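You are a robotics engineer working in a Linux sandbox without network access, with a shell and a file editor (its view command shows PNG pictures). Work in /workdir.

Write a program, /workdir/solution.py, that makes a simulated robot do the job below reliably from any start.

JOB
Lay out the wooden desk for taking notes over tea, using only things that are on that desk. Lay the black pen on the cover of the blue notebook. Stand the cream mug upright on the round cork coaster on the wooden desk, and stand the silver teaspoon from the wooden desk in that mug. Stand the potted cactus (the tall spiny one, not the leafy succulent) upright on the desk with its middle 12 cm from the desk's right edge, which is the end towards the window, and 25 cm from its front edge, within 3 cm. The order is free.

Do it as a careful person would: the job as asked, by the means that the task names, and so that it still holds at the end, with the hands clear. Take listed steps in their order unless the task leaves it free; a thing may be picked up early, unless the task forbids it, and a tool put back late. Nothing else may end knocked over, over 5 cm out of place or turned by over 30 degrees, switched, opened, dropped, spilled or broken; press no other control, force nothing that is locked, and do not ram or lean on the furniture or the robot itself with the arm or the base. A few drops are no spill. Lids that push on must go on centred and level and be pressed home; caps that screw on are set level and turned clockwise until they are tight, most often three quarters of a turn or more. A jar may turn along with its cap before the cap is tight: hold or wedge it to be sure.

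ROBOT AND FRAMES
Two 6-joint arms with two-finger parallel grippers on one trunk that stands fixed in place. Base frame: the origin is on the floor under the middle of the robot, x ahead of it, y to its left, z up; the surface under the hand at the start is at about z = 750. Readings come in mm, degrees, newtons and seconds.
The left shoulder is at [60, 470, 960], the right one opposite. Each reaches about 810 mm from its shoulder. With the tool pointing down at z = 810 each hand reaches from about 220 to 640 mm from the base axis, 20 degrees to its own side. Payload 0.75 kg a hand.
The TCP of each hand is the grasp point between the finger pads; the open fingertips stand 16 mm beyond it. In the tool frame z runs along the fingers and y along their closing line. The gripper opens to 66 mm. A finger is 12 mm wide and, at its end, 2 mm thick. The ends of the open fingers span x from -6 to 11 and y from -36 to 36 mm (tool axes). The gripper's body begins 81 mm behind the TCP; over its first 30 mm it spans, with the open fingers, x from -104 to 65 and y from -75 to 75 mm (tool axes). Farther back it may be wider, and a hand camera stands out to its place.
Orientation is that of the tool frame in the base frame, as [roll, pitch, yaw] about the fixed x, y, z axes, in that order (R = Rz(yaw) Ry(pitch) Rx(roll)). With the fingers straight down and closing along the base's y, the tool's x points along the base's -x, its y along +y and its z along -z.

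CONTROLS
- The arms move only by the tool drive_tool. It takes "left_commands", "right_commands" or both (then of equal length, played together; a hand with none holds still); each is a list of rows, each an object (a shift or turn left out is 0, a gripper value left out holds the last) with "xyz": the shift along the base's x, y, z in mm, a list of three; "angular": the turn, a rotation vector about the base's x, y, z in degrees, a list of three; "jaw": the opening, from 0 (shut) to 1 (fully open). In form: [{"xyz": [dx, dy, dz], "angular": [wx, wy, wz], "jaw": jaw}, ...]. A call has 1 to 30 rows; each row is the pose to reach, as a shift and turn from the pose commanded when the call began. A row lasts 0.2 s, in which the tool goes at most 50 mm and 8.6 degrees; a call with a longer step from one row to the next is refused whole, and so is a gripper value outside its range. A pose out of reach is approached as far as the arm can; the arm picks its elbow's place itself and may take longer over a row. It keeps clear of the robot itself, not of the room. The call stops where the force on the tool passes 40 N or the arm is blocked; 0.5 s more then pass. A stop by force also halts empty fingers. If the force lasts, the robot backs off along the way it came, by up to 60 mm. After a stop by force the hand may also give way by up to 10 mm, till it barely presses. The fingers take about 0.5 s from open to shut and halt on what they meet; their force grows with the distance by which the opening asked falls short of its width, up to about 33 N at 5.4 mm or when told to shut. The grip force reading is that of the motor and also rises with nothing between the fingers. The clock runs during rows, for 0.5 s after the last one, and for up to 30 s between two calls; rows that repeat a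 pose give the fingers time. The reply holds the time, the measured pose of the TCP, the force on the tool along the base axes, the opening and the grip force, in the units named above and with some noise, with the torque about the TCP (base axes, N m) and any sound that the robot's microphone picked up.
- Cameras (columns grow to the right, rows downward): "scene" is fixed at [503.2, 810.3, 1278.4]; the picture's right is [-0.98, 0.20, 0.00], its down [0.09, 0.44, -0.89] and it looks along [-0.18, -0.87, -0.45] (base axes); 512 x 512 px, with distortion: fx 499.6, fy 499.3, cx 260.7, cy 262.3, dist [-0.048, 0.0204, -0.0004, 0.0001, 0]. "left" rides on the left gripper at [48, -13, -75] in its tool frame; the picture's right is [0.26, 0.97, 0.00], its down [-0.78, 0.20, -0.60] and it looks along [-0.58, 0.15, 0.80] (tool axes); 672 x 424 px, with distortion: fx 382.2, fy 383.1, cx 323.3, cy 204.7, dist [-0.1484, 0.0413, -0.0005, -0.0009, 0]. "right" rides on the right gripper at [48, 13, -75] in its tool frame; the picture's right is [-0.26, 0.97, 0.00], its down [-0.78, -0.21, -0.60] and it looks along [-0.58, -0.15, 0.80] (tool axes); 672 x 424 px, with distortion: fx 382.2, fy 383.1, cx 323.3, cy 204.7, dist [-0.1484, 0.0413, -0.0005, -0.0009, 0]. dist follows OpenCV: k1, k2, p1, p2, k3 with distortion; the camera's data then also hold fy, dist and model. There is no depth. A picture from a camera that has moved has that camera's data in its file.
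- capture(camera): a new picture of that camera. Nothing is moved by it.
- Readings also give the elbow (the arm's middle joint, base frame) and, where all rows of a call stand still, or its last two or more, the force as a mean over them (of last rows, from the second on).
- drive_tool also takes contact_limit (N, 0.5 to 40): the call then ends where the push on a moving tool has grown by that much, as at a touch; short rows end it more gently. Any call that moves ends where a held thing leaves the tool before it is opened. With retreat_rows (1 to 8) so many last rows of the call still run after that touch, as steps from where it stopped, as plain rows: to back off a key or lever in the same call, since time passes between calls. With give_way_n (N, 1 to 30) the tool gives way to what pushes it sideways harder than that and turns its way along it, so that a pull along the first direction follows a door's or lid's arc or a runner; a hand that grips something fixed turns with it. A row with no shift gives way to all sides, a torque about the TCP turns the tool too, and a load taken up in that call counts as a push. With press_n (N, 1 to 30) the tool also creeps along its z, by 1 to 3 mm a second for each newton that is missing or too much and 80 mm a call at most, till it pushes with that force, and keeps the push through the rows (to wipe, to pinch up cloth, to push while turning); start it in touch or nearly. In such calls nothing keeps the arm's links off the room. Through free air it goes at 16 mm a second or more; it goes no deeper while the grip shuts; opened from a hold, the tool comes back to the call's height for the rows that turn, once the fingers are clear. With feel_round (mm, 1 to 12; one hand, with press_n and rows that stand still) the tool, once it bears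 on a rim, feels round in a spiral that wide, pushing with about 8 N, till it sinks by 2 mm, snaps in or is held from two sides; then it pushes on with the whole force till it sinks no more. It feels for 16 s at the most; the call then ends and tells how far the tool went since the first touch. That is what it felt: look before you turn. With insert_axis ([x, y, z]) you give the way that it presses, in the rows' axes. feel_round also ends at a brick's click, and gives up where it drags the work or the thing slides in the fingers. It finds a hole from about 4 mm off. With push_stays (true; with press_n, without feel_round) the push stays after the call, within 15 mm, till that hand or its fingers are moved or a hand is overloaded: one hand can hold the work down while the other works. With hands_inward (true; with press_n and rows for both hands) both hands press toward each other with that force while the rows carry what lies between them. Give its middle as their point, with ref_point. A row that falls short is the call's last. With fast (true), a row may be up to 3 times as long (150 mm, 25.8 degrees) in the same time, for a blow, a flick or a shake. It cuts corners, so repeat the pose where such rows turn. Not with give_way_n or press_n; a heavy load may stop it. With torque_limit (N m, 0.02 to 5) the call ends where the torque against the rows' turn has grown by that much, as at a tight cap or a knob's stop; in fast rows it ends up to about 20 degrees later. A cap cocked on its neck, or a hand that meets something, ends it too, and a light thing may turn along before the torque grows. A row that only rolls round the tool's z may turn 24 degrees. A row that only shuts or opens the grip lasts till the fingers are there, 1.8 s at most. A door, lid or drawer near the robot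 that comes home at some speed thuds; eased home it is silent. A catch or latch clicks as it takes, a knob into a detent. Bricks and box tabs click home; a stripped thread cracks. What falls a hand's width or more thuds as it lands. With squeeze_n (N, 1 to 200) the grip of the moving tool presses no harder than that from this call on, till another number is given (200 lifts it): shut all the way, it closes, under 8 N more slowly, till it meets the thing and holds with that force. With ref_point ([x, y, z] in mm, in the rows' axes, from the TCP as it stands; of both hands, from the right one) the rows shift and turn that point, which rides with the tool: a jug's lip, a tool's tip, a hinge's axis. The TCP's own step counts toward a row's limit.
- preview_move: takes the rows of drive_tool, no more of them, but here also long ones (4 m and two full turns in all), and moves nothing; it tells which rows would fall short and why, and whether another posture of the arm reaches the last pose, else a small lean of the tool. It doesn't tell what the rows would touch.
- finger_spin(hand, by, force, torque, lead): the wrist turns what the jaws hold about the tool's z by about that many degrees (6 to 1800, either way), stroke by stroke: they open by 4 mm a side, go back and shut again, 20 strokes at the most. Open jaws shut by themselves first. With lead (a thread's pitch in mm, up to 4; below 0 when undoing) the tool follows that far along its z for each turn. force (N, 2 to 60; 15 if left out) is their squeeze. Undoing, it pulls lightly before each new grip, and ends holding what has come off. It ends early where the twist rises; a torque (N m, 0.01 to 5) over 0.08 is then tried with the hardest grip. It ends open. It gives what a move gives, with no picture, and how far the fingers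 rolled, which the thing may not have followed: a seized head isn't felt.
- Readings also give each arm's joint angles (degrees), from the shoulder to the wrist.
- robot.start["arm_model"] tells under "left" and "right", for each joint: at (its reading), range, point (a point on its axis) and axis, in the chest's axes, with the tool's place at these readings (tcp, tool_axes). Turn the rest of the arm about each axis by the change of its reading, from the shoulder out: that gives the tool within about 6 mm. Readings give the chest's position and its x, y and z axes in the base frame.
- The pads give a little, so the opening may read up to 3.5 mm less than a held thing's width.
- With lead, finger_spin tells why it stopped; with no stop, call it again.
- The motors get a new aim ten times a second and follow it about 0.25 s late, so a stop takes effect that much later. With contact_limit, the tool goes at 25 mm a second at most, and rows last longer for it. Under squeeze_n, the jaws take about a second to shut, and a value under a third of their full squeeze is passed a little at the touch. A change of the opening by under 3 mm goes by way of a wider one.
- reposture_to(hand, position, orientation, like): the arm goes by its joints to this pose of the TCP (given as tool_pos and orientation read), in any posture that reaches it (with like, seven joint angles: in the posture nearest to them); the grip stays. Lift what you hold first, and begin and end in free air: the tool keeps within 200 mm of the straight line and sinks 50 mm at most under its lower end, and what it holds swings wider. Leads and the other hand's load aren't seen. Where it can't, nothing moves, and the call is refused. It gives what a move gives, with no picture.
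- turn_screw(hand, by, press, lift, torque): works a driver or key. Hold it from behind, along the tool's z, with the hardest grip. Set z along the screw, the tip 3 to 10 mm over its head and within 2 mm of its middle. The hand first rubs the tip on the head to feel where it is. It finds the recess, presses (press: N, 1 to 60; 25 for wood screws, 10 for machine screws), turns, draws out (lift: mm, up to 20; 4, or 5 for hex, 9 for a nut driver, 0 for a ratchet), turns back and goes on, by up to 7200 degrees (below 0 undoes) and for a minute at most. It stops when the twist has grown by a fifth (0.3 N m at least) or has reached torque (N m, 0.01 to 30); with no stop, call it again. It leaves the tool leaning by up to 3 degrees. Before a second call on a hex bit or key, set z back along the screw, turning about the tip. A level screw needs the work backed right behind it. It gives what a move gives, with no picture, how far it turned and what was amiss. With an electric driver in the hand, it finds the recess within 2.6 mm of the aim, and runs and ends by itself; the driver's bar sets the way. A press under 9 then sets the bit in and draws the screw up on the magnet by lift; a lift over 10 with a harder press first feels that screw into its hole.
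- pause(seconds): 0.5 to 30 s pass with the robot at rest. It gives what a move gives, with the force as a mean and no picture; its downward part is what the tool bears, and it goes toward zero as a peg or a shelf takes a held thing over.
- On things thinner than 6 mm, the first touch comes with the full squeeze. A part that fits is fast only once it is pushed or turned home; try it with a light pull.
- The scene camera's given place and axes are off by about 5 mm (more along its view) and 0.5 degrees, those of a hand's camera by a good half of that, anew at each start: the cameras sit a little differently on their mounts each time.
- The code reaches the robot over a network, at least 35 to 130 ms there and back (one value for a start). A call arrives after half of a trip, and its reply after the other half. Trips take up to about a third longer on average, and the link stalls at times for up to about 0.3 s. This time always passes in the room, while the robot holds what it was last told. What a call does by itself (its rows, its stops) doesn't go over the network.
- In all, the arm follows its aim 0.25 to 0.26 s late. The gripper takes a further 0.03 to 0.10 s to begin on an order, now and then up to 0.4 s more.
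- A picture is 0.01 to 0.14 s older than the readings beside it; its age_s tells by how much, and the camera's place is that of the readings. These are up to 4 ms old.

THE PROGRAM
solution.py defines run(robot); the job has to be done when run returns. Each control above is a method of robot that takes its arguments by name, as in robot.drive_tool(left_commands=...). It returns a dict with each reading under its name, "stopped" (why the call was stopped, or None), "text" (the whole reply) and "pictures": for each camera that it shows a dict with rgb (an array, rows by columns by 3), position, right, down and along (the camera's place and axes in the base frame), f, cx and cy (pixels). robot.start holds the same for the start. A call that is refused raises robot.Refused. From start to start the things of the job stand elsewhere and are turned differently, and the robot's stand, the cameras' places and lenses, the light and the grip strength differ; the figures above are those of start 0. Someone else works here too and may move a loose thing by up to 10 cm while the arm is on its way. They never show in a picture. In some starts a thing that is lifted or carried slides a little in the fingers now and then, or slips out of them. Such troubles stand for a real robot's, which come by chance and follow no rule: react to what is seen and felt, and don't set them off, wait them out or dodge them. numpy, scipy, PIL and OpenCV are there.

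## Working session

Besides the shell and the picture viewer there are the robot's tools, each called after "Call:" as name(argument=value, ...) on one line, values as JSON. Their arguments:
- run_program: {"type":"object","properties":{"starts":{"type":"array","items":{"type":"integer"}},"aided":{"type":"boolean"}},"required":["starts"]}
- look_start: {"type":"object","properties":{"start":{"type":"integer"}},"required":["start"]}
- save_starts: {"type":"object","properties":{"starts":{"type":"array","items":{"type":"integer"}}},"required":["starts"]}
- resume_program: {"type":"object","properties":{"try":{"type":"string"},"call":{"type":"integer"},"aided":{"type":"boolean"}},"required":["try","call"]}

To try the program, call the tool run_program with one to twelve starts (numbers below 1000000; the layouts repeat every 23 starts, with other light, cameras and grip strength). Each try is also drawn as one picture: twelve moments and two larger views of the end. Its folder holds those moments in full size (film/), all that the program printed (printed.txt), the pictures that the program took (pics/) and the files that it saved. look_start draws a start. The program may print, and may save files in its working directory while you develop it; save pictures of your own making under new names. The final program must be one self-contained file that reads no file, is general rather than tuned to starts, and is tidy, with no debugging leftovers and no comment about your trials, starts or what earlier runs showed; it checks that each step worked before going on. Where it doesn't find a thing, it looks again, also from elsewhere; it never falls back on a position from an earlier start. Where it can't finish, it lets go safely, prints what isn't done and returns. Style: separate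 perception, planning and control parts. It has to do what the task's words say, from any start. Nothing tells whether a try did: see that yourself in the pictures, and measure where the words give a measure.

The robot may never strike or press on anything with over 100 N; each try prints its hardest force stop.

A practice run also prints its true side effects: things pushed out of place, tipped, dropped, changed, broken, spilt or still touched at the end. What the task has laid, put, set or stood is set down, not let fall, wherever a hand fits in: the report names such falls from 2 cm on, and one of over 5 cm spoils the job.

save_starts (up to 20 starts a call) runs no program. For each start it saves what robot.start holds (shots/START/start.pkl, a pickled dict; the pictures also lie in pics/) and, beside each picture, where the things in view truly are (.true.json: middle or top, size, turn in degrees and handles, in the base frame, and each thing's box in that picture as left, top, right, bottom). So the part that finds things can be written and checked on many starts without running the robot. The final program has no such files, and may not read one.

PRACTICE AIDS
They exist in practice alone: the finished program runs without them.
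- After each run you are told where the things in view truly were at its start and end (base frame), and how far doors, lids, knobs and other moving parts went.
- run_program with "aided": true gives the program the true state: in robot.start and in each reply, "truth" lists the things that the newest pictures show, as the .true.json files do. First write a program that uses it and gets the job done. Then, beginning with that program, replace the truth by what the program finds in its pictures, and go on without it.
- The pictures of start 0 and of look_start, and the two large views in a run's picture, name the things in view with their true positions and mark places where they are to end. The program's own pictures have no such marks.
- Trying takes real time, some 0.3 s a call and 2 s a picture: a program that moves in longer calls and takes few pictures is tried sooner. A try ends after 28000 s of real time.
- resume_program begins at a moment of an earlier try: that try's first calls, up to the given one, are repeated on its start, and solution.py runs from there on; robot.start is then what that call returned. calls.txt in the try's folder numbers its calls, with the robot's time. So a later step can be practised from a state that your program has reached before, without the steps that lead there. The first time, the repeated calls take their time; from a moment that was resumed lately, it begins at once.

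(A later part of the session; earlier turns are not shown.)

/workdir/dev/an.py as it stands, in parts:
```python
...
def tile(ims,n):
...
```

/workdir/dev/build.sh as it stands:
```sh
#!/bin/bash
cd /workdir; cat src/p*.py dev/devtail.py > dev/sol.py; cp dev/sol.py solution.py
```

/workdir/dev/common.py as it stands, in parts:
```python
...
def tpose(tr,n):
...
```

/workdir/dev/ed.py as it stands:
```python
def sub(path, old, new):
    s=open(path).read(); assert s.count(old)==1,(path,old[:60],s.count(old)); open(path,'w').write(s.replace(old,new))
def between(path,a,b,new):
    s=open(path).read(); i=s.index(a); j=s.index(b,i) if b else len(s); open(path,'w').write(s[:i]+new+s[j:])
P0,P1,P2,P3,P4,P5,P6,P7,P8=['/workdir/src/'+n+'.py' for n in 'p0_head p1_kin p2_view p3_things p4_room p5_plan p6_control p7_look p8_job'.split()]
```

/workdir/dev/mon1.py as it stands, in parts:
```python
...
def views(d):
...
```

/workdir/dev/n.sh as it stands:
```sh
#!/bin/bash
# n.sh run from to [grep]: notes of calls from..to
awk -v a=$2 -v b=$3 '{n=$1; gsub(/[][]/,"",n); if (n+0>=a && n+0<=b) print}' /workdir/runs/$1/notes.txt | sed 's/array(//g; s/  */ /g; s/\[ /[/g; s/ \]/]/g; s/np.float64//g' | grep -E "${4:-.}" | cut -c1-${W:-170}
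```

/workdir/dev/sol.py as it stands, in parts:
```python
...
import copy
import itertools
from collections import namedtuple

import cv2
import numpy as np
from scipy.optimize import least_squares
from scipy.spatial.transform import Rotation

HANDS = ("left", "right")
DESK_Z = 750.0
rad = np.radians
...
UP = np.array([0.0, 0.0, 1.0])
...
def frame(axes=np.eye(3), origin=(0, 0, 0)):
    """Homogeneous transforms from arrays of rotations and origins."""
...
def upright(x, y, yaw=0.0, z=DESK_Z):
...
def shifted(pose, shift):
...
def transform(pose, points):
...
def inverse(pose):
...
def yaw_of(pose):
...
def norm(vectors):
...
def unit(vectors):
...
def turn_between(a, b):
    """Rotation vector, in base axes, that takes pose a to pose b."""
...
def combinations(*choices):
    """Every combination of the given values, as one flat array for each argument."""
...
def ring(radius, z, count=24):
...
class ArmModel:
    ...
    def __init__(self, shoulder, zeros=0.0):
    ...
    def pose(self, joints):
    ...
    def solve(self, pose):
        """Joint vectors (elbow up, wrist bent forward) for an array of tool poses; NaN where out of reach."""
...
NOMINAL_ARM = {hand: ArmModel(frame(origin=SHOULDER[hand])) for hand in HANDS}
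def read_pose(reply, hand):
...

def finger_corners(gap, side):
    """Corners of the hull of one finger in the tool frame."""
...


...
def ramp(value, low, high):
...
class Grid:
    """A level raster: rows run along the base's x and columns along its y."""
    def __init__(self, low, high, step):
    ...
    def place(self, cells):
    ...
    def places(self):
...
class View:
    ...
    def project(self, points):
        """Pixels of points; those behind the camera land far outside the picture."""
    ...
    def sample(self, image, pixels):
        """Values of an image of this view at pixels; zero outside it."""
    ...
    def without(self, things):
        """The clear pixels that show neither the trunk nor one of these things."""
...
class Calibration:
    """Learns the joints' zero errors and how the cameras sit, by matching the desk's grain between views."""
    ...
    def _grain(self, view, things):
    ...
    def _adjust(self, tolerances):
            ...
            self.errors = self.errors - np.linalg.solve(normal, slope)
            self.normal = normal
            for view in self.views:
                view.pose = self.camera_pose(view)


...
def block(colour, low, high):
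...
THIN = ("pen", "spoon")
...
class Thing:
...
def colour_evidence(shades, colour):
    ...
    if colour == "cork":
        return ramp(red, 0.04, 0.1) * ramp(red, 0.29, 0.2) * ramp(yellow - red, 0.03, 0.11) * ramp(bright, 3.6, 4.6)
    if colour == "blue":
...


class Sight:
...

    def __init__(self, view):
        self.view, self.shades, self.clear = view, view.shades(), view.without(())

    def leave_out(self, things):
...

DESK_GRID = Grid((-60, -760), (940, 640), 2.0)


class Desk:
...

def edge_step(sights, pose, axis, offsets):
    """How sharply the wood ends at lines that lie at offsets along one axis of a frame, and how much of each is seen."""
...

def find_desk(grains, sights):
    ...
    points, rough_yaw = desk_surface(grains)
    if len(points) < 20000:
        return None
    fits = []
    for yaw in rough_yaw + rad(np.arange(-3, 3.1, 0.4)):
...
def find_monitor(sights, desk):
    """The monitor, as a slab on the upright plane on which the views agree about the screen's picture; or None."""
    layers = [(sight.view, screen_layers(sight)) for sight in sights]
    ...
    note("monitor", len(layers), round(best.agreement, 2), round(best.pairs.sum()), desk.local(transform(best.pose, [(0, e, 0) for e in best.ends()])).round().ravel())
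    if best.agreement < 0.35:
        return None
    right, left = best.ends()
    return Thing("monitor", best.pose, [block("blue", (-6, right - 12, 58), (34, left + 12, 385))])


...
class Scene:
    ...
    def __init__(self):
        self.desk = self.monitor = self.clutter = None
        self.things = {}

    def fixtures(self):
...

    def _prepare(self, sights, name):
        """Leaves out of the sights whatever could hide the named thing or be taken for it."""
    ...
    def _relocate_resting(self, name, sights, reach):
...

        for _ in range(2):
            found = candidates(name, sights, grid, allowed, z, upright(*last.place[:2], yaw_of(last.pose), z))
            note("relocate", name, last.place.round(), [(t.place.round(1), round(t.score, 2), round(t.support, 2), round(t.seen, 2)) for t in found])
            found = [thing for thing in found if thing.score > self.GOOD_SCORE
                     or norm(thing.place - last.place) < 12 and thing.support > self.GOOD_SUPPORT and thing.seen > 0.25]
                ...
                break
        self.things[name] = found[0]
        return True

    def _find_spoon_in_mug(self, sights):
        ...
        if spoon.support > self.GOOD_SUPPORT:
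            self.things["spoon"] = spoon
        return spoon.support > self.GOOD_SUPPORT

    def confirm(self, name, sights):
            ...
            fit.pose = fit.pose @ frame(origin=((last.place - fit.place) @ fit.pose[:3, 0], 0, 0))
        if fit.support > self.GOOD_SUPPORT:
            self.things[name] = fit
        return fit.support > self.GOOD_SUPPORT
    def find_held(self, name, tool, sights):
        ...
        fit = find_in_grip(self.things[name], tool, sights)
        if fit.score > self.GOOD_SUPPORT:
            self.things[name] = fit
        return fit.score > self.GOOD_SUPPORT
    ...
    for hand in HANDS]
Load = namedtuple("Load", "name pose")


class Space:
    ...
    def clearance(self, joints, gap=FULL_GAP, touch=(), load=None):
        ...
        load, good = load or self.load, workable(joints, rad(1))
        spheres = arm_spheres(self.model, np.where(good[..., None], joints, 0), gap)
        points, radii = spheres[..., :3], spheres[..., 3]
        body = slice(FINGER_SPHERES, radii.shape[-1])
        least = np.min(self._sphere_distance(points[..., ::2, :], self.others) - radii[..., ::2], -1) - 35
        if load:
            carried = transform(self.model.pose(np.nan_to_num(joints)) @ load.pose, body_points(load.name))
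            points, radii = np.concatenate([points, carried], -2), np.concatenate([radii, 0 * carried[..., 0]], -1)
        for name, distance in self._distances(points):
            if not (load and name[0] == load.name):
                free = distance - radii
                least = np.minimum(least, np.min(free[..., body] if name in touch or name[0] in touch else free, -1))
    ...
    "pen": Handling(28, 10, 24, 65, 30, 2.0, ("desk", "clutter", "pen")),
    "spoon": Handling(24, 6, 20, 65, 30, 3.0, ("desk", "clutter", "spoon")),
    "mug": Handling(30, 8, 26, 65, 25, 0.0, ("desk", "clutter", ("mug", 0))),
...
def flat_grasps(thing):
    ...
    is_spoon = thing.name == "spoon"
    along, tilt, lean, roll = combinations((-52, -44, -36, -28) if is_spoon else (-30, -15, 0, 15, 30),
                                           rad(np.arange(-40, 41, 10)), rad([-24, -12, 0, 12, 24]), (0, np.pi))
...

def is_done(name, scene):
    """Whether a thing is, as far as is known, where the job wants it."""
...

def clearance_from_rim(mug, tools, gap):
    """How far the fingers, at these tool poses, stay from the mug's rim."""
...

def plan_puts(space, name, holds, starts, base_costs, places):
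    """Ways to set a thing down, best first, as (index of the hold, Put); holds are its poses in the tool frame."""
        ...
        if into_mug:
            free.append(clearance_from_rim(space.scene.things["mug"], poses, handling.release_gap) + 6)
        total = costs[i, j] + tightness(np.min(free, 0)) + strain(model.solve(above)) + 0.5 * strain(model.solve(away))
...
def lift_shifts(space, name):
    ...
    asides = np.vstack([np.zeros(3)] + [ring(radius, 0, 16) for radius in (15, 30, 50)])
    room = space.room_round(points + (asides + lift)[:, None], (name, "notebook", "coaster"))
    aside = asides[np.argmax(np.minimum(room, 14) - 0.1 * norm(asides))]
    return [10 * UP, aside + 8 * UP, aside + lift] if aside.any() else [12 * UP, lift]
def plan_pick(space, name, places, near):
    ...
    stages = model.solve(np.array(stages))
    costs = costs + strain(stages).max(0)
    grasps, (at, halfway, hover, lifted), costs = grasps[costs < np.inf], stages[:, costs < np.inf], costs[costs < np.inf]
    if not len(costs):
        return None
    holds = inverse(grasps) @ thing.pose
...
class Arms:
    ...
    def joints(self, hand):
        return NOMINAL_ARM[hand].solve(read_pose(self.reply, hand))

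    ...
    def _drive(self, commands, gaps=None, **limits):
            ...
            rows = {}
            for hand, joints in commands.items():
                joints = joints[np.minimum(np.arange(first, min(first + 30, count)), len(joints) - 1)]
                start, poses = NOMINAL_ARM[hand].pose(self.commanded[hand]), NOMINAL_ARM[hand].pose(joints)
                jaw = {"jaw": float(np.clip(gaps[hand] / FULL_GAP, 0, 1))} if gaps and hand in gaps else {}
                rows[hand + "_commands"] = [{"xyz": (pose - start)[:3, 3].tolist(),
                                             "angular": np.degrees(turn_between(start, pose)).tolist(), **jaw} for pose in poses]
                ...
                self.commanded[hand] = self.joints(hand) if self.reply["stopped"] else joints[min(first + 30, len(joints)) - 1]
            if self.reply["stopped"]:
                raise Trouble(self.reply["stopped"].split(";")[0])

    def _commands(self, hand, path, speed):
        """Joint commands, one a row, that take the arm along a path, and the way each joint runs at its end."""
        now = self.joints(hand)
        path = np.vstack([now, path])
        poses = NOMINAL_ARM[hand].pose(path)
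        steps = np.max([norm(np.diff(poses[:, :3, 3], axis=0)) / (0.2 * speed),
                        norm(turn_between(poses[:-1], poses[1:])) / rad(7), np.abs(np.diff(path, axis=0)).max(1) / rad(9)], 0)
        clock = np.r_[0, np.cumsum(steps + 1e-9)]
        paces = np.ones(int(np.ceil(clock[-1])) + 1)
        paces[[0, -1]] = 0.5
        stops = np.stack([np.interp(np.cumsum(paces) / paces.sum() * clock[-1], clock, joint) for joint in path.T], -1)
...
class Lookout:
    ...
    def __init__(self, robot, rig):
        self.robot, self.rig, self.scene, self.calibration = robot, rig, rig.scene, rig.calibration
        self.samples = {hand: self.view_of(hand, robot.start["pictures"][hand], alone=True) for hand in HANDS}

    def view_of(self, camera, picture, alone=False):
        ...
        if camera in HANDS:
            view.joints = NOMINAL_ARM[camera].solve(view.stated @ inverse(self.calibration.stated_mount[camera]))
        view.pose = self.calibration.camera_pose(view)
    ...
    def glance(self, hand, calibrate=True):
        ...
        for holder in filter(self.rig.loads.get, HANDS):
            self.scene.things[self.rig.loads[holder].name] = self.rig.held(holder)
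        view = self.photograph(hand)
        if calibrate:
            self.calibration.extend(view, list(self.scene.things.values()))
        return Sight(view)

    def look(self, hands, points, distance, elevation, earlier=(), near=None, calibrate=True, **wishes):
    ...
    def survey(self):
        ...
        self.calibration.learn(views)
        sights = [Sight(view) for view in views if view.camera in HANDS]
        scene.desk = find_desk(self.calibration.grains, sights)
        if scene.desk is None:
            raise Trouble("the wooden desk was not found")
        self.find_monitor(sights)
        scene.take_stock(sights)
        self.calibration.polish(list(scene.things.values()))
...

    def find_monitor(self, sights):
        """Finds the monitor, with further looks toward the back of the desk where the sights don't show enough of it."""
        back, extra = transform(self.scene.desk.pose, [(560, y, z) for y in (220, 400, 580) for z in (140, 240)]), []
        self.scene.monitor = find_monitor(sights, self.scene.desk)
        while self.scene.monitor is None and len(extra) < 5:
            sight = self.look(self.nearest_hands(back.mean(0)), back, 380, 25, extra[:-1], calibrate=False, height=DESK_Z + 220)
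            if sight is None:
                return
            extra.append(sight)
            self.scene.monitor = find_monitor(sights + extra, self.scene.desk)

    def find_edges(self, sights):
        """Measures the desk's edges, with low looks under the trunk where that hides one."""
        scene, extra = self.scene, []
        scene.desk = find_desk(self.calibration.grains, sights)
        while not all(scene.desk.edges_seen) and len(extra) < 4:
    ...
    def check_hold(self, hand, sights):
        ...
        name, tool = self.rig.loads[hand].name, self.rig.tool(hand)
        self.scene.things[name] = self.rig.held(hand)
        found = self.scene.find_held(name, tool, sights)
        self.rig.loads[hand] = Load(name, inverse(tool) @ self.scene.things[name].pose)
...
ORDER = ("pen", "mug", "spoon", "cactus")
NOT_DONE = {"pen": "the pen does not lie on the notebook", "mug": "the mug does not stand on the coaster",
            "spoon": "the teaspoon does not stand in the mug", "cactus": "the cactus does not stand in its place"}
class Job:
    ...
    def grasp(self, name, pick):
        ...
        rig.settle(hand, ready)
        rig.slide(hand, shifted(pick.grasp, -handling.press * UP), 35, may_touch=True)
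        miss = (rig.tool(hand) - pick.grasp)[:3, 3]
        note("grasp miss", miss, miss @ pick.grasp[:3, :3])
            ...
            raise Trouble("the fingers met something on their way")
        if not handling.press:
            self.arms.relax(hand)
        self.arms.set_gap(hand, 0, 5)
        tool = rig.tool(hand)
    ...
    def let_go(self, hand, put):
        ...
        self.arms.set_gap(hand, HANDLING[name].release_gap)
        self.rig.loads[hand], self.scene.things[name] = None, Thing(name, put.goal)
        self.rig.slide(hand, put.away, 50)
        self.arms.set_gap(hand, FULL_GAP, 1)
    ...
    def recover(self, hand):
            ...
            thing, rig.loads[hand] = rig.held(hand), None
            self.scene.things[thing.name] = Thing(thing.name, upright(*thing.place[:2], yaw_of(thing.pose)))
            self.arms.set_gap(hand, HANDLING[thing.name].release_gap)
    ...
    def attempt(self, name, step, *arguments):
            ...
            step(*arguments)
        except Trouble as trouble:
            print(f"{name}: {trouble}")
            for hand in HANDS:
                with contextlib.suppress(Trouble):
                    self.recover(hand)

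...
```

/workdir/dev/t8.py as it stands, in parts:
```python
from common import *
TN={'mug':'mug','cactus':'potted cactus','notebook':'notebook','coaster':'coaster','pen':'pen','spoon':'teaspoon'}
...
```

```bash
cd /workdir && cat > dev/col.py <<'E'
from mon1 import *
import builtins; pr=builtins.print
rows=[]
for d in sorted(glob.glob('runs/008*')+glob.glob('runs/011*')):
    V,tr=views(d); T={n:Thing(n,tpose(tr,TN[n])) for n in TN}; D=Desk(tpose(tr,'desk window end'),0)
    for cam in HANDS:
        acc={k:[] for k in 'wood cork blue mug green pot'.split()}; wb=[]
        for v in V:
            if v.camera!=cam: continue
            s=Sight(v)
            def take(k,pts,out):
                s.leave_out([T[o] for o in out]); px=v.project(pts); ok=s.shows(px); acc[k].append(v.sample(s.shades,px)[ok])
            u,w=combinations(np.arange(100,480,10),np.arange(20,560,10))
            take('wood',transform(D.pose,np.c_[u,w,0*u]),list(T))
            if len(acc['wood'][-1])>200: wb.append(np.median(acc['wood'][-1][:,0]))
            take('cork',transform(T['coaster'].pose,np.vstack([ring(r,6,30) for r in (15,30)])),['mug','cactus'])
            take('blue',transform(T['notebook'].pose,np.vstack([ring(r,13,30) for r in (30,55)])),['mug','cactus'])
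            take('mug',transform(T['mug'].pose,np.vstack([ring(20,z,12) for z in (20,45,70)])),['cactus'])
            take('green',transform(T['cactus'].pose,np.vstack([ring(4,z,6) for z in (85,95,105)])),['mug'])
            e=unit((v.eye-T['cactus'].place)*[1,1,0])
            take('pot',T['cactus'].place+e*25+np.outer(np.arange(15,40,3),UP),['mug'])
        r=np.array([np.median(np.vstack(a),0) if sum(map(len,a)) else [np.nan]*3 for a in acc.values()]); rows.append(r)
        pr(d[5:].ljust(12),cam[0],' '.join('%5.2f%6.2f%6.2f |'%tuple(x) for x in r),'%.1f-%.1f'%(min(wb),max(wb)))
R=np.array(rows); pr('mean',np.nanmean(R,0).ravel()); pr('sd  ',np.nanstd(R,0).ravel()); pr('sdrel',np.nanstd(R-R[:,:1],0).ravel())
E
python dev/col.py
```

```text
008_start1   l  3.92  0.29  0.48 |  4.65  0.17  0.37 |  4.56 -0.28 -0.42 |  4.44  0.01  0.19 |  3.56 -0.27  0.11 |  4.43 -0.08  0.09 | 3.5-4.1
008_start1   r  3.93  0.31  0.47 |  4.62  0.17  0.35 |  4.38 -0.26 -0.41 |  4.12  0.05  0.24 |  3.58 -0.34  0.24 |  4.59 -0.04  0.11 | 3.8-4.1
008_start10  l  4.04  0.35  0.38 |  4.87  0.24  0.38 |  4.42 -0.29 -0.48 |  5.00  0.06  0.16 |  3.87 -0.28  0.23 |  4.99 -0.01  0.10 | 3.9-4.2
008_start10  r  4.17  0.33  0.44 |  4.93  0.21  0.35 |  4.74 -0.22 -0.42 |  4.54  0.05  0.13 |  3.86 -0.30  0.20 |  4.78 -0.02  0.08 | 4.1-4.3
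008_start11  l  4.18  0.25  0.33 |  4.90  0.15  0.27 |  4.73 -0.30 -0.50 |  5.10 -0.00  0.10 |  3.88 -0.32  0.19 |  4.83 -0.05  0.06 | 4.1-4.3
008_start11  r  4.09  0.27  0.40 |  4.74  0.15  0.27 |  4.52 -0.30 -0.51 |  5.10 -0.08  0.04 |  3.55 -0.39  0.16 |  4.72 -0.07  0.03 | 4.0-4.2
008_start12  l  4.03  0.31  0.42 |  4.89  0.21  0.40 |  4.40 -0.24 -0.38 |  5.04  0.03  0.17 |  3.92 -0.30  0.24 |  4.97 -0.04  0.11 | 3.9-4.2
008_start12  r  3.92  0.31  0.50 |  4.66  0.19  0.39 |  4.20 -0.23 -0.37 |  4.55  0.02  0.20 |  3.77 -0.31  0.23 |  4.45 -0.02  0.14 | 3.8-4.0
008_start2   l  4.28  0.22  0.28 |  5.06  0.13  0.30 |  4.62 -0.36 -0.50 |  5.14 -0.02  0.12 |  4.05 -0.33  0.20 |  5.08 -0.08  0.07 | 4.1-4.7
008_start2   r  4.16  0.29  0.45 |  4.87  0.17  0.34 |  4.33 -0.29 -0.45 |  4.83 -0.05  0.10 |  3.87 -0.33  0.21 |  4.74 -0.02  0.11 | 4.0-4.2
008_start3   l  3.94  0.27  0.33 |  4.80  0.16  0.31 |  4.47 -0.29 -0.47 |  4.93 -0.01  0.10 |  3.84 -0.37  0.17 |  4.66 -0.07  0.05 | 3.8-4.2
008_start3   r  3.91  0.32  0.48 |  4.64  0.20  0.35 |  4.30 -0.27 -0.44 |  4.52  0.01  0.16 |  3.66 -0.30  0.20 |  4.54 -0.01  0.12 | 3.8-4.0
008_start4   l  4.01  0.35  0.44 |  4.83  0.23  0.36 |  4.56 -0.25 -0.44 |  4.94  0.05  0.15 |  4.14 -0.24  0.24 |  5.03 -0.00  0.10 | 3.9-4.2
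008_start4   r  3.99  0.32  0.42 |  4.65  0.18  0.29 |  4.45 -0.24 -0.46 |  4.26  0.04  0.10 |  3.90 -0.31  0.19 |  4.94  0.01  0.08 | 3.9-4.2
008_start5   l  4.20  0.22  0.32 |  5.00  0.13  0.32 |  4.57 -0.36 -0.48 |  5.02 -0.02  0.13 |  3.87 -0.33  0.21 |  4.85 -0.08  0.09 | 4.0-4.6
008_start5   r  4.23  0.33  0.48 |  5.02  0.20  0.36 |  4.43 -0.26 -0.44 |  5.15 -0.00  0.14 |  4.09 -0.29  0.22 |  4.97  0.02  0.13 | 4.1-4.3
008_start6   l  4.00  0.28  0.40 |  4.70  0.17  0.34 |  4.44 -0.34 -0.49 |  4.84  0.04  0.17 |  3.59 -0.27  0.25 |  4.76 -0.02  0.11 | 3.9-4.2
008_start6   r  4.20  0.31  0.47 |  4.70  0.19  0.36 |  4.54 -0.29 -0.47 |  5.16 -0.04  0.11 |  3.84 -0.31  0.21 |  4.81 -0.01  0.09 | 4.1-4.3
008_start7   l  4.12  0.28  0.35 |  4.96  0.18  0.32 |  4.32 -0.30 -0.48 |  5.18  0.01  0.11 |  4.04 -0.31  0.18 |  5.01 -0.06  0.06 | 4.0-4.3
008_start7   r  4.05  0.28  0.40 |  4.81  0.17  0.32 |  4.25 -0.28 -0.45 |  4.58 -0.01  0.12 |  3.91 -0.35  0.13 |  4.74 -0.04  0.04 | 3.9-4.2
008_start8   l  4.14  0.32  0.44 |  4.75  0.23  0.39 |  4.55 -0.29 -0.44 |  5.18  0.03  0.16 |  4.02 -0.29  0.25 |  5.08 -0.03  0.11 | 3.9-4.3
008_start8   r  4.07  0.35  0.49 |  4.60  0.23  0.38 |  4.42 -0.23 -0.41 |  4.66  0.04  0.18 |  3.80 -0.26  0.25 |  4.84  0.02  0.13 | 4.0-4.2
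008_start9   l  3.91  0.28  0.38 |  4.56  0.18  0.31 |  4.30 -0.35 -0.50 |  4.92  0.01  0.13 |   nan   nan   nan |  4.72 -0.07  0.07 | 3.9-3.9
008_start9   r  4.10  0.27  0.41 |  4.83  0.15  0.30 |  4.71 -0.24 -0.39 |  4.56 -0.03  0.07 |  3.82 -0.37  0.16 |  4.63 -0.06  0.05 | 4.0-4.2
011_start1   l  3.92  0.29  0.48 |  4.60  0.17  0.37 |  4.56 -0.28 -0.42 |  4.42  0.01  0.19 |  3.65 -0.29  0.10 |  4.23 -0.09  0.07 | 3.6-4.1
011_start1   r  3.93  0.31  0.48 |  4.63  0.18  0.35 |  4.39 -0.26 -0.41 |  4.12  0.06  0.25 |  3.59 -0.35  0.24 |  4.62 -0.04  0.11 | 3.8-4.1
011_start5   l  4.19  0.22  0.33 |  4.99  0.13  0.32 |  4.58 -0.37 -0.48 |  4.99 -0.02  0.13 |  3.91 -0.32  0.21 |  4.86 -0.07  0.08 | 4.0-4.6
011_start5   r  4.20  0.33  0.48 |  4.97  0.20  0.36 |  4.43 -0.27 -0.44 |  5.13 -0.01  0.14 |  4.11 -0.27  0.22 |  4.94  0.02  0.13 | 4.1-4.3
011_start7   l  4.13  0.28  0.35 |  4.95  0.17  0.31 |  4.36 -0.30 -0.48 |  5.13  0.01  0.12 |  4.03 -0.31  0.19 |  4.98 -0.05  0.06 | 4.0-4.3
011_start7   r  4.05  0.28  0.40 |  4.78  0.17  0.32 |  4.25 -0.28 -0.45 |  4.56 -0.01  0.12 |  3.94 -0.35  0.13 |  4.74 -0.04  0.04 | 3.9-4.2
011_start9   l  3.90  0.28  0.38 |  4.56  0.18  0.32 |  4.27 -0.37 -0.51 |  4.95  0.01  0.13 |   nan   nan   nan |  4.73 -0.07  0.07 | 3.9-3.9
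011_start9   r  4.11  0.27  0.41 |  4.83  0.15  0.31 |  4.70 -0.25 -0.40 |  4.56 -0.03  0.07 |  3.85 -0.37  0.14 |  4.64 -0.06  0.05 | 4.0-4.2
mean [ 4.06  0.29  0.41  4.79  0.18  0.34  4.46 -0.29 -0.45  4.80  0.01  0.14  3.85 -0.31  0.20  4.78 -0.04  0.09]
sd   [ 0.11  0.03  0.06  0.15  0.03  0.03  0.15  0.04  0.04  0.32  0.03  0.05  0.17  0.04  0.04  0.20  0.03  0.03]
sdrel [ 0.00  0.00  0.00  0.08  0.01  0.04  0.14  0.03  0.04  0.27  0.03  0.05  0.13  0.03  0.07  0.16  0.02  0.05]
```

```bash
cd /workdir && for r in 009_start0 009_start2 011_start1 011_start5 011_start7 011_start9; do echo == $r; W=190 dev/n.sh $r 0 999 | grep -B1 -A1 -E 'grasp miss' | grep -v '^--' | grep -B2 -E 'gripped (pen|spoon)|PRINT (pen|spoon)|TRUE (pen|teas)' | grep -v '^--' | sed 's/run .* lag/lag/' ; done
```

```text
== 009_start0
[50] moved left miss [0.72 -1.14 2.28] lag [-0.03 0.15 0.47 0.03 0.33 -0.02] F [-1.5, 2.0, 8.3]
[50] grasp miss [0.74 -1.13 0.28] [-0.6 1.21 -0.28]
[51] gripped pen 10.8 [0.65 -1.23 0.29]
[142] moved right miss [2.68 -0.65 3.54] lag [-0.35 -0.14 -0.27 -0.14 0.5 -0.03] F [9.4, 1.4, 12.5]
[142] grasp miss [2.69 -0.68 0.54] [-2.08 0.61 -1.82]
[143] gripped spoon 7.1 [2.1 -1.57 0.34]
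== 009_start2
[36] moved left miss [0.31 2.37 2.89] lag [0.41 -0.55 0.38 -0.18 0.49 0.11] F [-1.2, 4.0, 12.4]
[36] grasp miss [0.29 2.37 0.89] [0.81 2.25 -0.89]
[37] gripped pen 10.2 [-0.49 1.18 0.87]
[52] moved left miss [0.63 -2.02 2.81] lag [0.11 0.09 0.8 -0.14 0.39 0.32] F [-7.2, 16.5, 4.3]
[52] grasp miss [0.64 -2.03 0.8] [-1.65 -1.34 -0.8]
[53] gripped pen 8.5 [1.14 -3.13 1.08]
[102] moved right miss [2.91 2.23 3.32] lag [-0.47 0.34 0.05 0.3 0.12 -0.57] F [4.7, 4.7, 9.4]
[102] grasp miss [2.88 2.21 0.23] [-3.25 -0.81 -1.43]
[103] gripped spoon 7.2 [1.37 3.3 0.12]
[119] moved right miss [-1.72 -2.62 2.84] lag [-0.04 -0.13 -0. -0.02 1.42 -0.03] F [-6.0, -11.4, 14.4]
[119] grasp miss [-1.68 -2.66 -0.] [3.08 -0.61 0.]
[120] gripped spoon 6.6 [-1.99 0.35 -0.41]
== 011_start1
[37] moved left miss [0.25 0.35 2.12] lag [-0.04 -0.07 -0.22 -0.08 0.56 0.27] F [1.0, -3.5, 10.8] 
[37] grasp miss [0.26 0.36 0.12] [0.18 0.41 -0.12]
[38] gripped pen 8.4 [1.16 0.87 0.12]
[333] moved left miss [0.51 -0.62 4.93] lag [0.19 -0.14 1.07 0.11 0.63 0.08] F [-6.3, 19.5, 5.6] REACH
[333] grasp miss [0.54 -0.59 1.92] [-1.06 0.68 -1.65]
[334] gripped spoon 7.6 [0.33 -1.7 1.42]
== 011_start5
[36] moved left miss [0.29 -1.74 1.85] lag [-0.01 0.18 0.08 -0.1 0.17 0.16] F [0.9, -3.7, 5.0] 
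[36] grasp miss [0.22 -1.75 -0.23] [-0.55 1.68 0.23]
[37] TRUE pen [239.0, -33.0, 755.0] yaw -154.0 tilt 12 was [238.0, -31.0, 755.0]
[137] moved right miss [-0.55 -0. 3.] lag [0.23 -0.38 0.99 -0.32 0.45 0.31] F [-12.7, -17.9, 15.3] 
[137] grasp miss [-0.46 -0.01 -0.01] [0.13 0.45 0.01]
[138] TRUE teaspoon [269.0, -154.0, 758.0] yaw 74.0 tilt 1 was [267.0, -157.0, 757.0]
== 011_start7
[39] moved left miss [1.47 1.06 5.64] lag [0.23 -0.82 0.96 0.91 1.07 -0.63] F [-6.2, 21.7, 15.0] 
[39] grasp miss [1.46 1.04 3.65] [0.23 -0.98 -3.94]
[40] gripped pen 8.7 [2.07 -0.16 1.87]
[97] moved right miss [2.44 3.52 34.73] lag [-1.59 -5.98 -4.17 -2.8 11.23 1.81] F [4.5, 3.8, 3.7] REACH
[97] grasp miss [2.47 3.49 32.32] [6.78 7.14 -31.08]
[97] PRINT spoon: the fingers met something on their way
[112] moved right miss [7.4 8.24 52.82] lag [-2.16 -7.91 -6.21 -3.38 15.42 2.13] F [3.7, 2.0, 6.6] 
[112] grasp miss [7.44 8.07 50.53] [6.62 10.16 -50.27]
[112] PRINT spoon: the fingers met something on their way
[127] moved right miss [9.04 9.49 58.09] lag [-2.29 -8.4 -6.88 -3.46 16.69 2.09] F [3.1, 5.0, 3.4] 
[127] grasp miss [9.07 9.31 55.83] [6.55 10.82 -55.91]
[127] PRINT spoon: the fingers met something on their way
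[161] moved right miss [4.94 -1.56 41.55] lag [-0.01 -9.53 -1.3 -4.77 8.16 4.77] F [3.1, 3.2, 7.4] REACH
[161] grasp miss [4.84 -2.31 38.14] [11.83 2.87 -36.54]
[161] PRINT spoon: the fingers met something on their way
[176] moved right miss [10.3 1.08 63.44] lag [-1.32 -12.61 -2.96 -6.21 12.51 5.72] F [1.7, 2.8, 5.7] 
[176] grasp miss [10.13 0.01 59.95] [14.4 4.95 -58.86]
[176] PRINT spoon: the fingers met something on their way
== 011_start9
[29] moved right miss [0.42 0.41 3.83] lag [-0.3 0.37 -0.11 0.09 1.21 -0.3] F [-9.3, -12.7, 12.5] 
[29] grasp miss [0.37 0.43 1.83] [-0.4 0.77 -1.7]
[30] gripped pen 8.5 [1.09 1.21 0.34]
[81] moved right miss [-0.29 -0.04 2.4] lag [-0.21 -0.2 0.04 0.44 -0.31 -0.51] F [0.0, -0.2, 19.0] 
[81] grasp miss [-0.3 -0.03 -0.6] [-0.1 -0.28 0.6]
[82] PRINT spoon: stopped in row 1 (right hand): the force on the tool passed its limit at 40 N (the readings are from after the stop)
[96] moved right miss [-1.07 -2.6 3.47] lag [-0.74 -1.34 0.74 -1.04 0.25 0.77] F [-16.7, -19.0, 28.5] 
[96] grasp miss [-1.03 -2.54 0.47] [-1.78 -0.29 -2.11]
[97] PRINT spoon: stopped in row 1 (right hand): the force on the tool passed its limit at 43 N (the readings are from after the stop)
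[112] moved right miss [-0.11 -1.91 3.52] lag [-0.85 -1.35 0.56 -1.11 -0.23 0.37] F [-14.2, -14.0, 23.2] 
[112] grasp miss [-0.1 -1.89 0.51] [-1.06 0.53 -1.56]
[113] TRUE teaspoon [352.0, -207.0, 757.0] yaw 73.0 tilt 12 was [350.0, -210.0, 757.0]
```

```bash
cd /workdir && cat > /tmp/e.py <<'E'
import sys; sys.path.insert(0,'dev')
from ed import *
sub(P0,"from scipy.optimize import least_squares\n","")
sub(P1,'''def finger_corners(''','''def read_joints(reply, hand, pose=None):
    """An arm's joint vector; the reading of its tool's pose is finer than those of the joints, unless it is stretched."""
    mirror = 1 if hand == "right" else -1
    coarse = rad(np.delete(reply[hand + "_joint angles"], 2)) * (mirror, 1, 1, mirror, 1, mirror)
    fine = NOMINAL_ARM[hand].solve(read_pose(reply, hand) if pose is None else pose)
    return fine if np.allclose(fine, coarse, atol=rad(3)) else coarse


def finger_corners(''')
sub(P2,"            self.normal = normal\n","")
# colour cast
sub(P3,"ramp(bright, 3.6, 4.6)","ramp(bright, 3.2, 4.4)")
sub(P3,'''    def __init__(self, view):
        self.view, self.shades, self.clear = view, view.shades(), view.without(())
''','''    def __init__(self, view, cast=0.0):
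        self.view, self.shades, self.clear = view, view.shades() - np.float32(cast), view.without(())
''')
sub(P4,'''def edge_step(''','''def colour_cast(views, points):
    """By how much one camera's views show these points of the desk off the usual shades of its wood."""
    points, shades = np.c_[points, np.full(len(points), DESK_Z)], [np.tile(WOOD_SHADES, (50, 1))]
    for sight in map(Sight, views):
        pixels = sight.view.project(points)
        shades.append(sight.view.sample(sight.shades, pixels)[sight.shows(pixels)])
    return (np.median(np.vstack(shades), 0) - WOOD_SHADES) * (1, 0.85, 0.4)


def edge_step(''')
sub(P4,'''DESK_GRID = Grid((-60, -760), (940, 640), 2.0)
''','''DESK_GRID = Grid((-60, -760), (940, 640), 2.0)
WOOD_SHADES = np.array([4.06, 0.29, 0.41])
''')
sub(P4,'''    if best.agreement < 0.35:
        return None
    right, left = best.ends()
    return Thing("monitor", best.pose, [block("blue", (-6, right - 12, 58), (34, left + 12, 385))])
''','''    right, left = best.ends()
    return Thing("monitor", best.pose, [block("blue", (-6, right - 12, 58), (34, left + 12, 385))], best.agreement)
''')
sub(P4,"agree about the screen's picture; or None.","agree best about the screen's picture.")
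sub(P4,'''        self.things = {}
''','''        self.things, self.tried_grasps = {}, []
''')
sub(P4,'''    def _prepare(self, sights, name):''','''    def put(self, thing):
        """Takes note of where a thing is; a spoon that stands in the mug goes along with the mug."""
        if thing.name == "mug" and "mug" in self.things and self.spoon_stands():
            self.things["spoon"] = Thing("spoon", thing.pose @ inverse(self.things["mug"].pose) @ self.things["spoon"].pose)
        self.things[thing.name] = thing

    def _prepare(self, sights, name):''')
sub(P4,"        self.things[name] = found[0]\n","        self.put(found[0])\n")
sub(P4,'''        if fit.support > self.GOOD_SUPPORT:
            self.things[name] = fit''','''        if fit.support > self.GOOD_SUPPORT:
            self.put(fit)''')
sub(P4,'''        if fit.score > self.GOOD_SUPPORT:
            self.things[name] = fit''','''        if fit.score > self.GOOD_SUPPORT:
            self.put(fit)''')
sub(P4,'''            self.things["spoon"] = spoon
''','''            self.put(spoon)
''')
# planning
sub(P5,'''Load = namedtuple("Load", "name pose")
''','''TRUNK_GUARD = 9.0   # the robot itself keeps the hand, as its motors read it, this far from the trunk
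Load = namedtuple("Load", "name pose")
''')
sub(P5,'''        spheres = arm_spheres(self.model, np.where(good[..., None], joints, 0), gap)
        points, radii = spheres[..., :3], spheres[..., 3]
        body = slice(FINGER_SPHERES, radii.shape[-1])
        least = np.min(self._sphere_distance(points[..., ::2, :], self.others) - radii[..., ::2], -1) - 35
        if load:
            carried = transform(self.model.pose(np.nan_to_num(joints)) @ load.pose, body_points(load.name))
            points, radii = np.concatenate([points, carried], -2), np.concatenate([radii, 0 * carried[..., 0]], -1)
        for name, distance in self._distances(points):
            if not (load and name[0] == load.name):
''','''        joints, borne = np.where(good[..., None], joints, 0), ()
        spheres, as_read = arm_spheres(self.model, joints, gap), arm_spheres(NOMINAL_ARM[self.hand], joints, gap)[..., :3]
        points, radii = spheres[..., :3], spheres[..., 3]
        body = slice(FINGER_SPHERES, radii.shape[-1])
        least = np.minimum(np.min(self._sphere_distance(points[..., ::2, :], self.others) - radii[..., ::2], -1) - 35,
                           np.min(part_distance(as_read, TRUNK[0].pose, TRUNK[0].parts[0]) - radii - TRUNK_GUARD, -1))
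        if load:
            borne = ("mug", "spoon") if load.name == "mug" and self.scene.spoon_stands() else (load.name,)
            carried = transform(self.model.pose(joints) @ load.pose, body_points(load.name))
            points, radii = np.concatenate([points, carried], -2), np.concatenate([radii, 0 * carried[..., 0]], -1)
        for name, distance in self._distances(points):
            if name[0] not in borne:
''')
sub(P5,"combinations((-52, -44, -36, -28) if is_spoon","combinations((-52, -44, -36, -28, -14, 0, 14) if is_spoon")
between(P5,"def clearance_from_rim(","def plan_puts(","")
sub(P5,'''free.append(clearance_from_rim(space.scene.things["mug"], poses, handling.release_gap) + 6)''','''free.append(space.without(name).clearance(joints[i, j], handling.release_gap) + 6)''')
sub(P5,'''(name, "notebook", "coaster"))
    aside''','''(name, "notebook", "coaster", *THIN))
    aside''')
sub(P5,'''    costs = costs + strain(stages).max(0)
''','''    costs = costs + strain(stages).max(0)
    for tried in space.scene.tried_grasps:
        costs += 0.7 * ramp(norm((grasps - tried)[:, :3, 3]) + LEVER * norm(turn_between(tried, grasps)), 30, 0)
''')
sub(P5,'''def is_done(''','''def leaning_too(places):
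    """The places, and at a cost the same with a lean from which a thing rights itself."""
    leans = frame(Rotation.from_rotvec(ring(rad(6), 0, 6)).as_matrix(), 3 * UP)
    return Options(np.concatenate([places.poses, *(places.poses @ leans[:, None])]),
                   np.concatenate([places.costs, np.tile(places.costs + 2, len(leans))]))


def is_done(''')
# control
sub(P6,"        return NOMINAL_ARM[hand].solve(read_pose(self.reply, hand))","        return read_joints(self.reply, hand)")
sub(P6,'''            for hand, joints in commands.items():
                self.commanded[hand] = self.joints(hand) if self.reply["stopped"] else joints[min(first + 30, len(joints)) - 1]
            if self.reply["stopped"]:
                raise Trouble(self.reply["stopped"].split(";")[0])
''','''            if self.reply["stopped"]:
                self.commanded.update({hand: self.joints(hand) for hand in commands})
                raise Trouble(self.reply["stopped"].split(";")[0])
            for hand, joints in commands.items():
                self.commanded[hand] = joints[min(first + 30, len(joints)) - 1]
                if self._fell_short(hand, min(count - first, 30)):
                    self.commanded[hand] = self.joints(hand) - self.lag[hand].mean(0)

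    def _fell_short(self, hand, row):
        """Whether the last reply says that the pose of a row was out of a hand's reach."""
        remark = re.search(hand + r" hand out of reach[^:]*: row ([\\d, ]+)", self.reply["text"])
        return bool(remark) and str(row) in re.findall(r"\\d+", remark[1])
''')
sub(P0,"import itertools\n","import itertools\nimport re\n")
# looking
sub(P7,'''        self.samples = {hand''','''        self.casts = {}
        self.samples = {hand''')
sub(P7,"view.joints = NOMINAL_ARM[camera].solve(view.stated @ inverse(self.calibration.stated_mount[camera]))","view.joints = read_joints(self.rig.arms.reply, camera, view.stated @ inverse(self.calibration.stated_mount[camera]))")
sub(P7,"            self.scene.things[self.rig.loads[holder].name] = self.rig.held(holder)\n","            self.scene.put(self.rig.held(holder))\n")
sub(P7,"        return Sight(view)\n","        return Sight(view, self.casts[hand])\n")
sub(P7,"        self.scene.things[name] = self.rig.held(hand)\n","        self.scene.put(self.rig.held(hand))\n")
sub(P7,'''        sights = [Sight(view) for view in views if view.camera in HANDS]
        scene.desk = find_desk(self.calibration.grains, sights)
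        if scene.desk is None:
            raise Trouble("the wooden desk was not found")
        self.find_monitor(sights)
''','''        wood = desk_surface(self.calibration.grains)[0]
        if len(wood) < 20000:
            raise Trouble("the wooden desk was not found")
        self.casts = {camera: colour_cast([v for v in views if v.camera == camera], wood[::50]) for camera in HANDS + ("scene",)}
        sights = [Sight(view, self.casts[view.camera]) for view in views if view.camera in HANDS]
        scene.desk = find_desk(self.calibration.grains, sights)
        self.find_monitor(sights + [Sight(view, self.casts["scene"]) for view in views if view.camera == "scene"])
''')
sub(P4,'''    if len(points) < 20000:
        return None
''','')
between(P7,"    def find_monitor(self, sights):","    def find_edges(",'''    def find_monitor(self, sights):
        """Looks toward the back of the desk with each hand in turn, till the views agree well on the monitor."""
        back, extra = transform(self.scene.desk.pose, [(560, y, z) for y in (180, 320, 460) for z in (140, 260)]), []
        for _ in range(3):
            for hand in HANDS:
                extra += filter(None, [self.look([hand], back, 380, 22, extra, calibrate=False, ignore=("unseen",),
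                                                 height=DESK_Z + 220)])
                self.rig.rest(hand)
            monitor = find_monitor(sights + extra, self.scene.desk)
            if monitor.support > 0.5:
                break
        if monitor.support > 0.25:
            self.scene.monitor = monitor

''')
# job
sub(P8,'''        rig.slide(hand, shifted(pick.grasp, -handling.press * UP), 35, may_touch=True)
''','''        self.scene.tried_grasps.append(pick.grasp)
        rig.slide(hand, shifted(pick.grasp, -handling.press * UP), 35, may_touch=True)
''')
sub(P8,'''        if not handling.press:
            self.arms.relax(hand)
''','''        self.arms.relax(hand)
''')
sub(P8,'''        for _ in range(2):
            space, load, joints = self.rig.space(hand), self.rig.loads[hand], self.arms.joints(hand)
            for _, put in itertools.islice(plan_puts(space, load.name, load.pose[None], joints[None], np.zeros(1), places), 30):
''','''        for options in (places, leaning_too(places)):
            space, load, joints = self.rig.space(hand), self.rig.loads[hand], self.arms.joints(hand)
            for _, put in itertools.islice(plan_puts(space, load.name, load.pose[None], joints[None], np.zeros(1), options), 30):
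''')
sub(P8,'''        self.rig.loads[hand], self.scene.things[name] = None, Thing(name, put.goal)
''','''        self.rig.loads[hand] = None
        self.scene.put(Thing(name, put.goal))
''')
sub(P8,"self.scene.things[thing.name] = Thing(thing.name, upright(*thing.place[:2], yaw_of(thing.pose)))","self.scene.put(Thing(thing.name, upright(*thing.place[:2], yaw_of(thing.pose))))")
sub(P8,'''        except Trouble as trouble:
            print(f"{name}: {trouble}")
            for hand in HANDS:
                with contextlib.suppress(Trouble):
''','''        except SETBACKS as trouble:
            note("TRACE", "" if isinstance(trouble, Trouble) else _tb.format_exc())
            print(f"{name}: {trouble}")
            for hand in HANDS:
                with contextlib.suppress(*SETBACKS):
''')
sub(P8,'''NOT_DONE = {''','''SETBACKS = (Trouble, ValueError, LookupError, ArithmeticError, cv2.error)
NOT_DONE = {''')
sub(P5,'"spoon": Handling(24, 6, 20, 65, 30, 3.0,','"spoon": Handling(24, 6, 20, 65, 30, 2.5,')
E
python /tmp/e.py && sed -i 's/^from common import \*/from common import *\nfrom scipy.optimize import least_squares\nfrom builtins import print/' dev/t8.py && dev/build.sh && python dev/t10.py 2>&1 | cut -c1-220
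```

```text
 0 pen l 1.7 t 0/ 0  -2  | mug l 1.9 t30/30  81  | spoon r 2.8 t30/40 -34  | cactus r 2.1 t50/50  32  0.8s
 1 pen l 1.4 t 0/ 0  -2  | mug l 1.3 t10/10  79  | spoon r 5.3 t23/51 -42  | cactus r 2.6 t58/58  32  0.9s
 2 pen l 1.5 t 0/ 0  -2  | mug r 1.8 t20/20  80  | spoon r 3.1 t20/50 -34  | cactus r 2.1 t50/50  32  0.9s
 3 pen l 1.9 t 0/ 0  -2  | mug l 2.8 t40/40  83  | spoon r 3.1 t20/50 -33  | cactus r 2.1 t58/58  32  0.7s
 4 pen l 2.9 t 0/ 0  32  | mug l 3.8 t40/40  82  | spoon r 3.0 t30/40 -34  | cactus r 1.7 t50/50  32  1.0s
 5 pen l 2.1 t 0/ 0  -2* | mug l 3.6 t40/40  83  | spoon r 4.7 t 0/70 -38  | cactus r 1.7 t50/50  32  0.9s
 6 pen l 1.6 t 0/ 0  -2  | mug l 2.3 t30/30  81  | spoon l 6.4 t16/60 -33  | cactus r 1.9 t50/50  32  0.9s
 7 pen l 3.2 t16/16   2* | mug r 1.6 t10/10  79  | spoon [direct None via ('r', 5.9, array([ 368.00, -285.00]), array([ 30.00,   0.00,  30.00]))]r 2.9 t30/40 -34  | cactus r 1.6 t50/50  32  11.5s
 8 pen l 1.2 t 0/ 0  -2  | mug l 2.7 t30/30  81  | spoon l 3.4 t10/60 -41  | cactus r 2.5 t50/50  32  0.7s
 9 pen r 2.6 t12/12   2  | mug r 1.8 t20/20  80  | spoon r 3.7 t 0/70 -38  | cactus r 2.1 t50/50  32* 0.9s
10 pen r 2.1 t20/20  -2  | mug r 2.0 t20/20  80  | spoon r 3.2 t20/50 -33  | cactus r 2.1 t50/50  32  0.7s
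11 pen l 1.6 t 0/ 0   2  | mug l 4.9 t40/40  82  | spoon l 3.1 t30/40 -33  | cactus r 1.8 t50/50  32  0.7s
12 pen l 3.0 t16/16   3  | mug r 1.9 t20/20  80  | spoon r 3.1 t20/50 -34  | cactus r 3.1 t50/50  32  0.6s
13 pen l 1.7 t 0/ 0   2  | mug r 2.5 t30/30  81  | spoon l 3.5 t10/60 -33  | cactus r 2.1 t58/58  32  0.8s
14 pen l 2.3 t10/10  -2  | mug r 2.7 t30/30  81  | spoon r 2.8 t30/40 -34  | cactus r 2.1 t50/50  32  0.7s
15 pen l 2.3 t10/10   2  | mug l 2.9 t40/40  83  | spoon r 4.3 t10/80 -46  | cactus r 3.2 t58/58  32  0.7s
16 pen l 2.8 t30/30  -3  | mug r 2.7 t30/30  81  | spoon r 3.7 t 0/70 -34  | cactus r 1.6 t50/50  32  1.0s
17 pen l 3.0 t 0/ 0  -2  | mug l 2.8 t30/30  81  | spoon r 3.5 t10/60 -34  | cactus r 1.7 t50/50  32  0.9s
18 pen l 1.3 t 0/ 0  -2  | mug l 3.9 t40/40  82  | spoon r 3.6 t 0/70 -42  | cactus r 1.7 t50/50  32  0.7s
19 pen l 2.7 t12/12  -2  | mug l 1.8 t20/20  80  | spoon [direct None via ('r', 3.6, array([ 329.00, -131.00]), array([ 30.00,   0.00,  30.00]))]r 2.9 t30/40 -42  | cactus r 2.1 t50/50  32  13.7s
20 pen l 2.4 t 0/ 0   2  | mug r 1.7 t20/20  80  | spoon [direct 8.3 via ('r', 2.9, array([ 346.00, -229.00]), array([ 15.00,   0.00,  30.00]))]r 3.2 t20/50 -34  | cactus r 1.7 t50/50  32  11.1s
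21 pen l 2.0 t10/10  -3  | mug l 2.8 t40/40  82  | spoon r 3.5 t10/60 -41  | cactus r 2.0 t50/50  32  0.6s
22 pen l 3.7 t40/40   2  | mug l 2.0 t30/30  81  | spoon r 3.5 t30/40 -42  | cactus r 1.8 t50/50  32  0.7s
```

```bash
cd /workdir && cat > dev/t12.py <<'E'
from mon1 import *
import sol
C=[]
for d in sorted(glob.glob('runs/008*')):
    V,tr=views(d); G=[Calibration._grain(Calibration,v,()) for v in V]; wood=desk_surface(G)[0]
    casts={c:colour_cast([v for v in V if v.camera==c],wood[::50]) for c in HANDS+('scene',)}; C.append(list(casts.values()))
    S=[Sight(v,casts[v.camera]) for v in V if v.camera!='scene']
    sc=Scene(); D=tpose(tr,'desk window end'); sc.desk=Desk(D,[1,1]); sc.monitor=Thing('monitor',D@upright(500,232,np.arctan2(-.49,.87),0),[block('blue',(-4,0,65),(32,524,380))])
    o=[]
    for n in TN:
        sc._prepare(S,n); F=candidates(n,S,Grid((150,-620),(860,480),2. if n in THIN else 3.),sc.desk.holds); P=tpose(tr,TN[n])[:2,3]
        good=[f for f in F if norm(f.place[:2]-P)<20]; bad=[f for f in F if norm(f.place[:2]-P)>=40]
        o.append('%s %.2f/%.2f'%(n[:3],good[0].score if good else 0,bad[0].score if bad else 0))
        if good and n not in THIN: sc.things[n]=good[0]
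    print(d[5:].ljust(12),len(wood),' '.join(o))
print(np.mean(C,0).ravel(),np.std(C,0).ravel())
E
python dev/t12.py
```

```text
008_start1   261685 mug 0.45/0.00 cac 0.60/0.12 not 0.71/0.32 coa 0.67/0.00 pen 0.74/0.00 spo 0.49/0.40
008_start10  404674 mug 0.55/0.20 cac 0.60/0.37 not 0.74/0.40 coa 0.75/0.00 pen 0.65/0.00 spo 0.68/0.39
008_start11  384044 mug 0.46/0.00 cac 0.49/0.08 not 0.74/0.00 coa 0.64/0.00 pen 0.78/0.00 spo 0.46/0.41
008_start12  414434 mug 0.53/0.00 cac 0.65/0.00 not 0.73/0.26 coa 0.69/0.00 pen 0.66/0.00 spo 0.58/0.38
008_start2   404925 mug 0.53/0.00 cac 0.62/0.30 not 0.74/0.00 coa 0.68/0.00 pen 0.60/0.00 spo 0.36/0.36
008_start3   357153 mug 0.48/0.00 cac 0.60/0.00 not 0.71/0.00 coa 0.60/0.00 pen 0.59/0.46 spo 0.55/0.34
008_start4   386960 mug 0.51/0.00 cac 0.50/0.07 not 0.73/0.31 coa 0.67/0.00 pen 0.72/0.00 spo 0.59/0.40
008_start5   422469 mug 0.51/0.00 cac 0.58/0.39 not 0.73/0.00 coa 0.72/0.00 pen 0.75/0.00 spo 0.45/0.43
008_start6   356891 mug 0.54/0.00 cac 0.58/0.09 not 0.74/0.00 coa 0.71/0.00 pen 0.62/0.00 spo 0.53/0.35
008_start7   385983 mug 0.50/0.00 cac 0.51/0.30 not 0.70/0.29 coa 0.71/0.00 pen 0.73/0.00 spo 0.53/0.39
008_start8   372451 mug 0.57/0.00 cac 0.66/0.00 not 0.74/0.00 coa 0.67/0.00 pen 0.81/0.00 spo 0.57/0.44
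008_start9   370811 mug 0.51/0.00 cac 0.49/0.10 not 0.67/0.00 coa 0.74/0.00 pen 0.60/0.52 spo 0.68/0.34
[ 0.10  0.01  0.01  0.02  0.01  0.02  0.01 -0.08 -0.08] [ 0.11  0.03  0.02  0.09  0.02  0.01  0.13  0.08  0.06]
```

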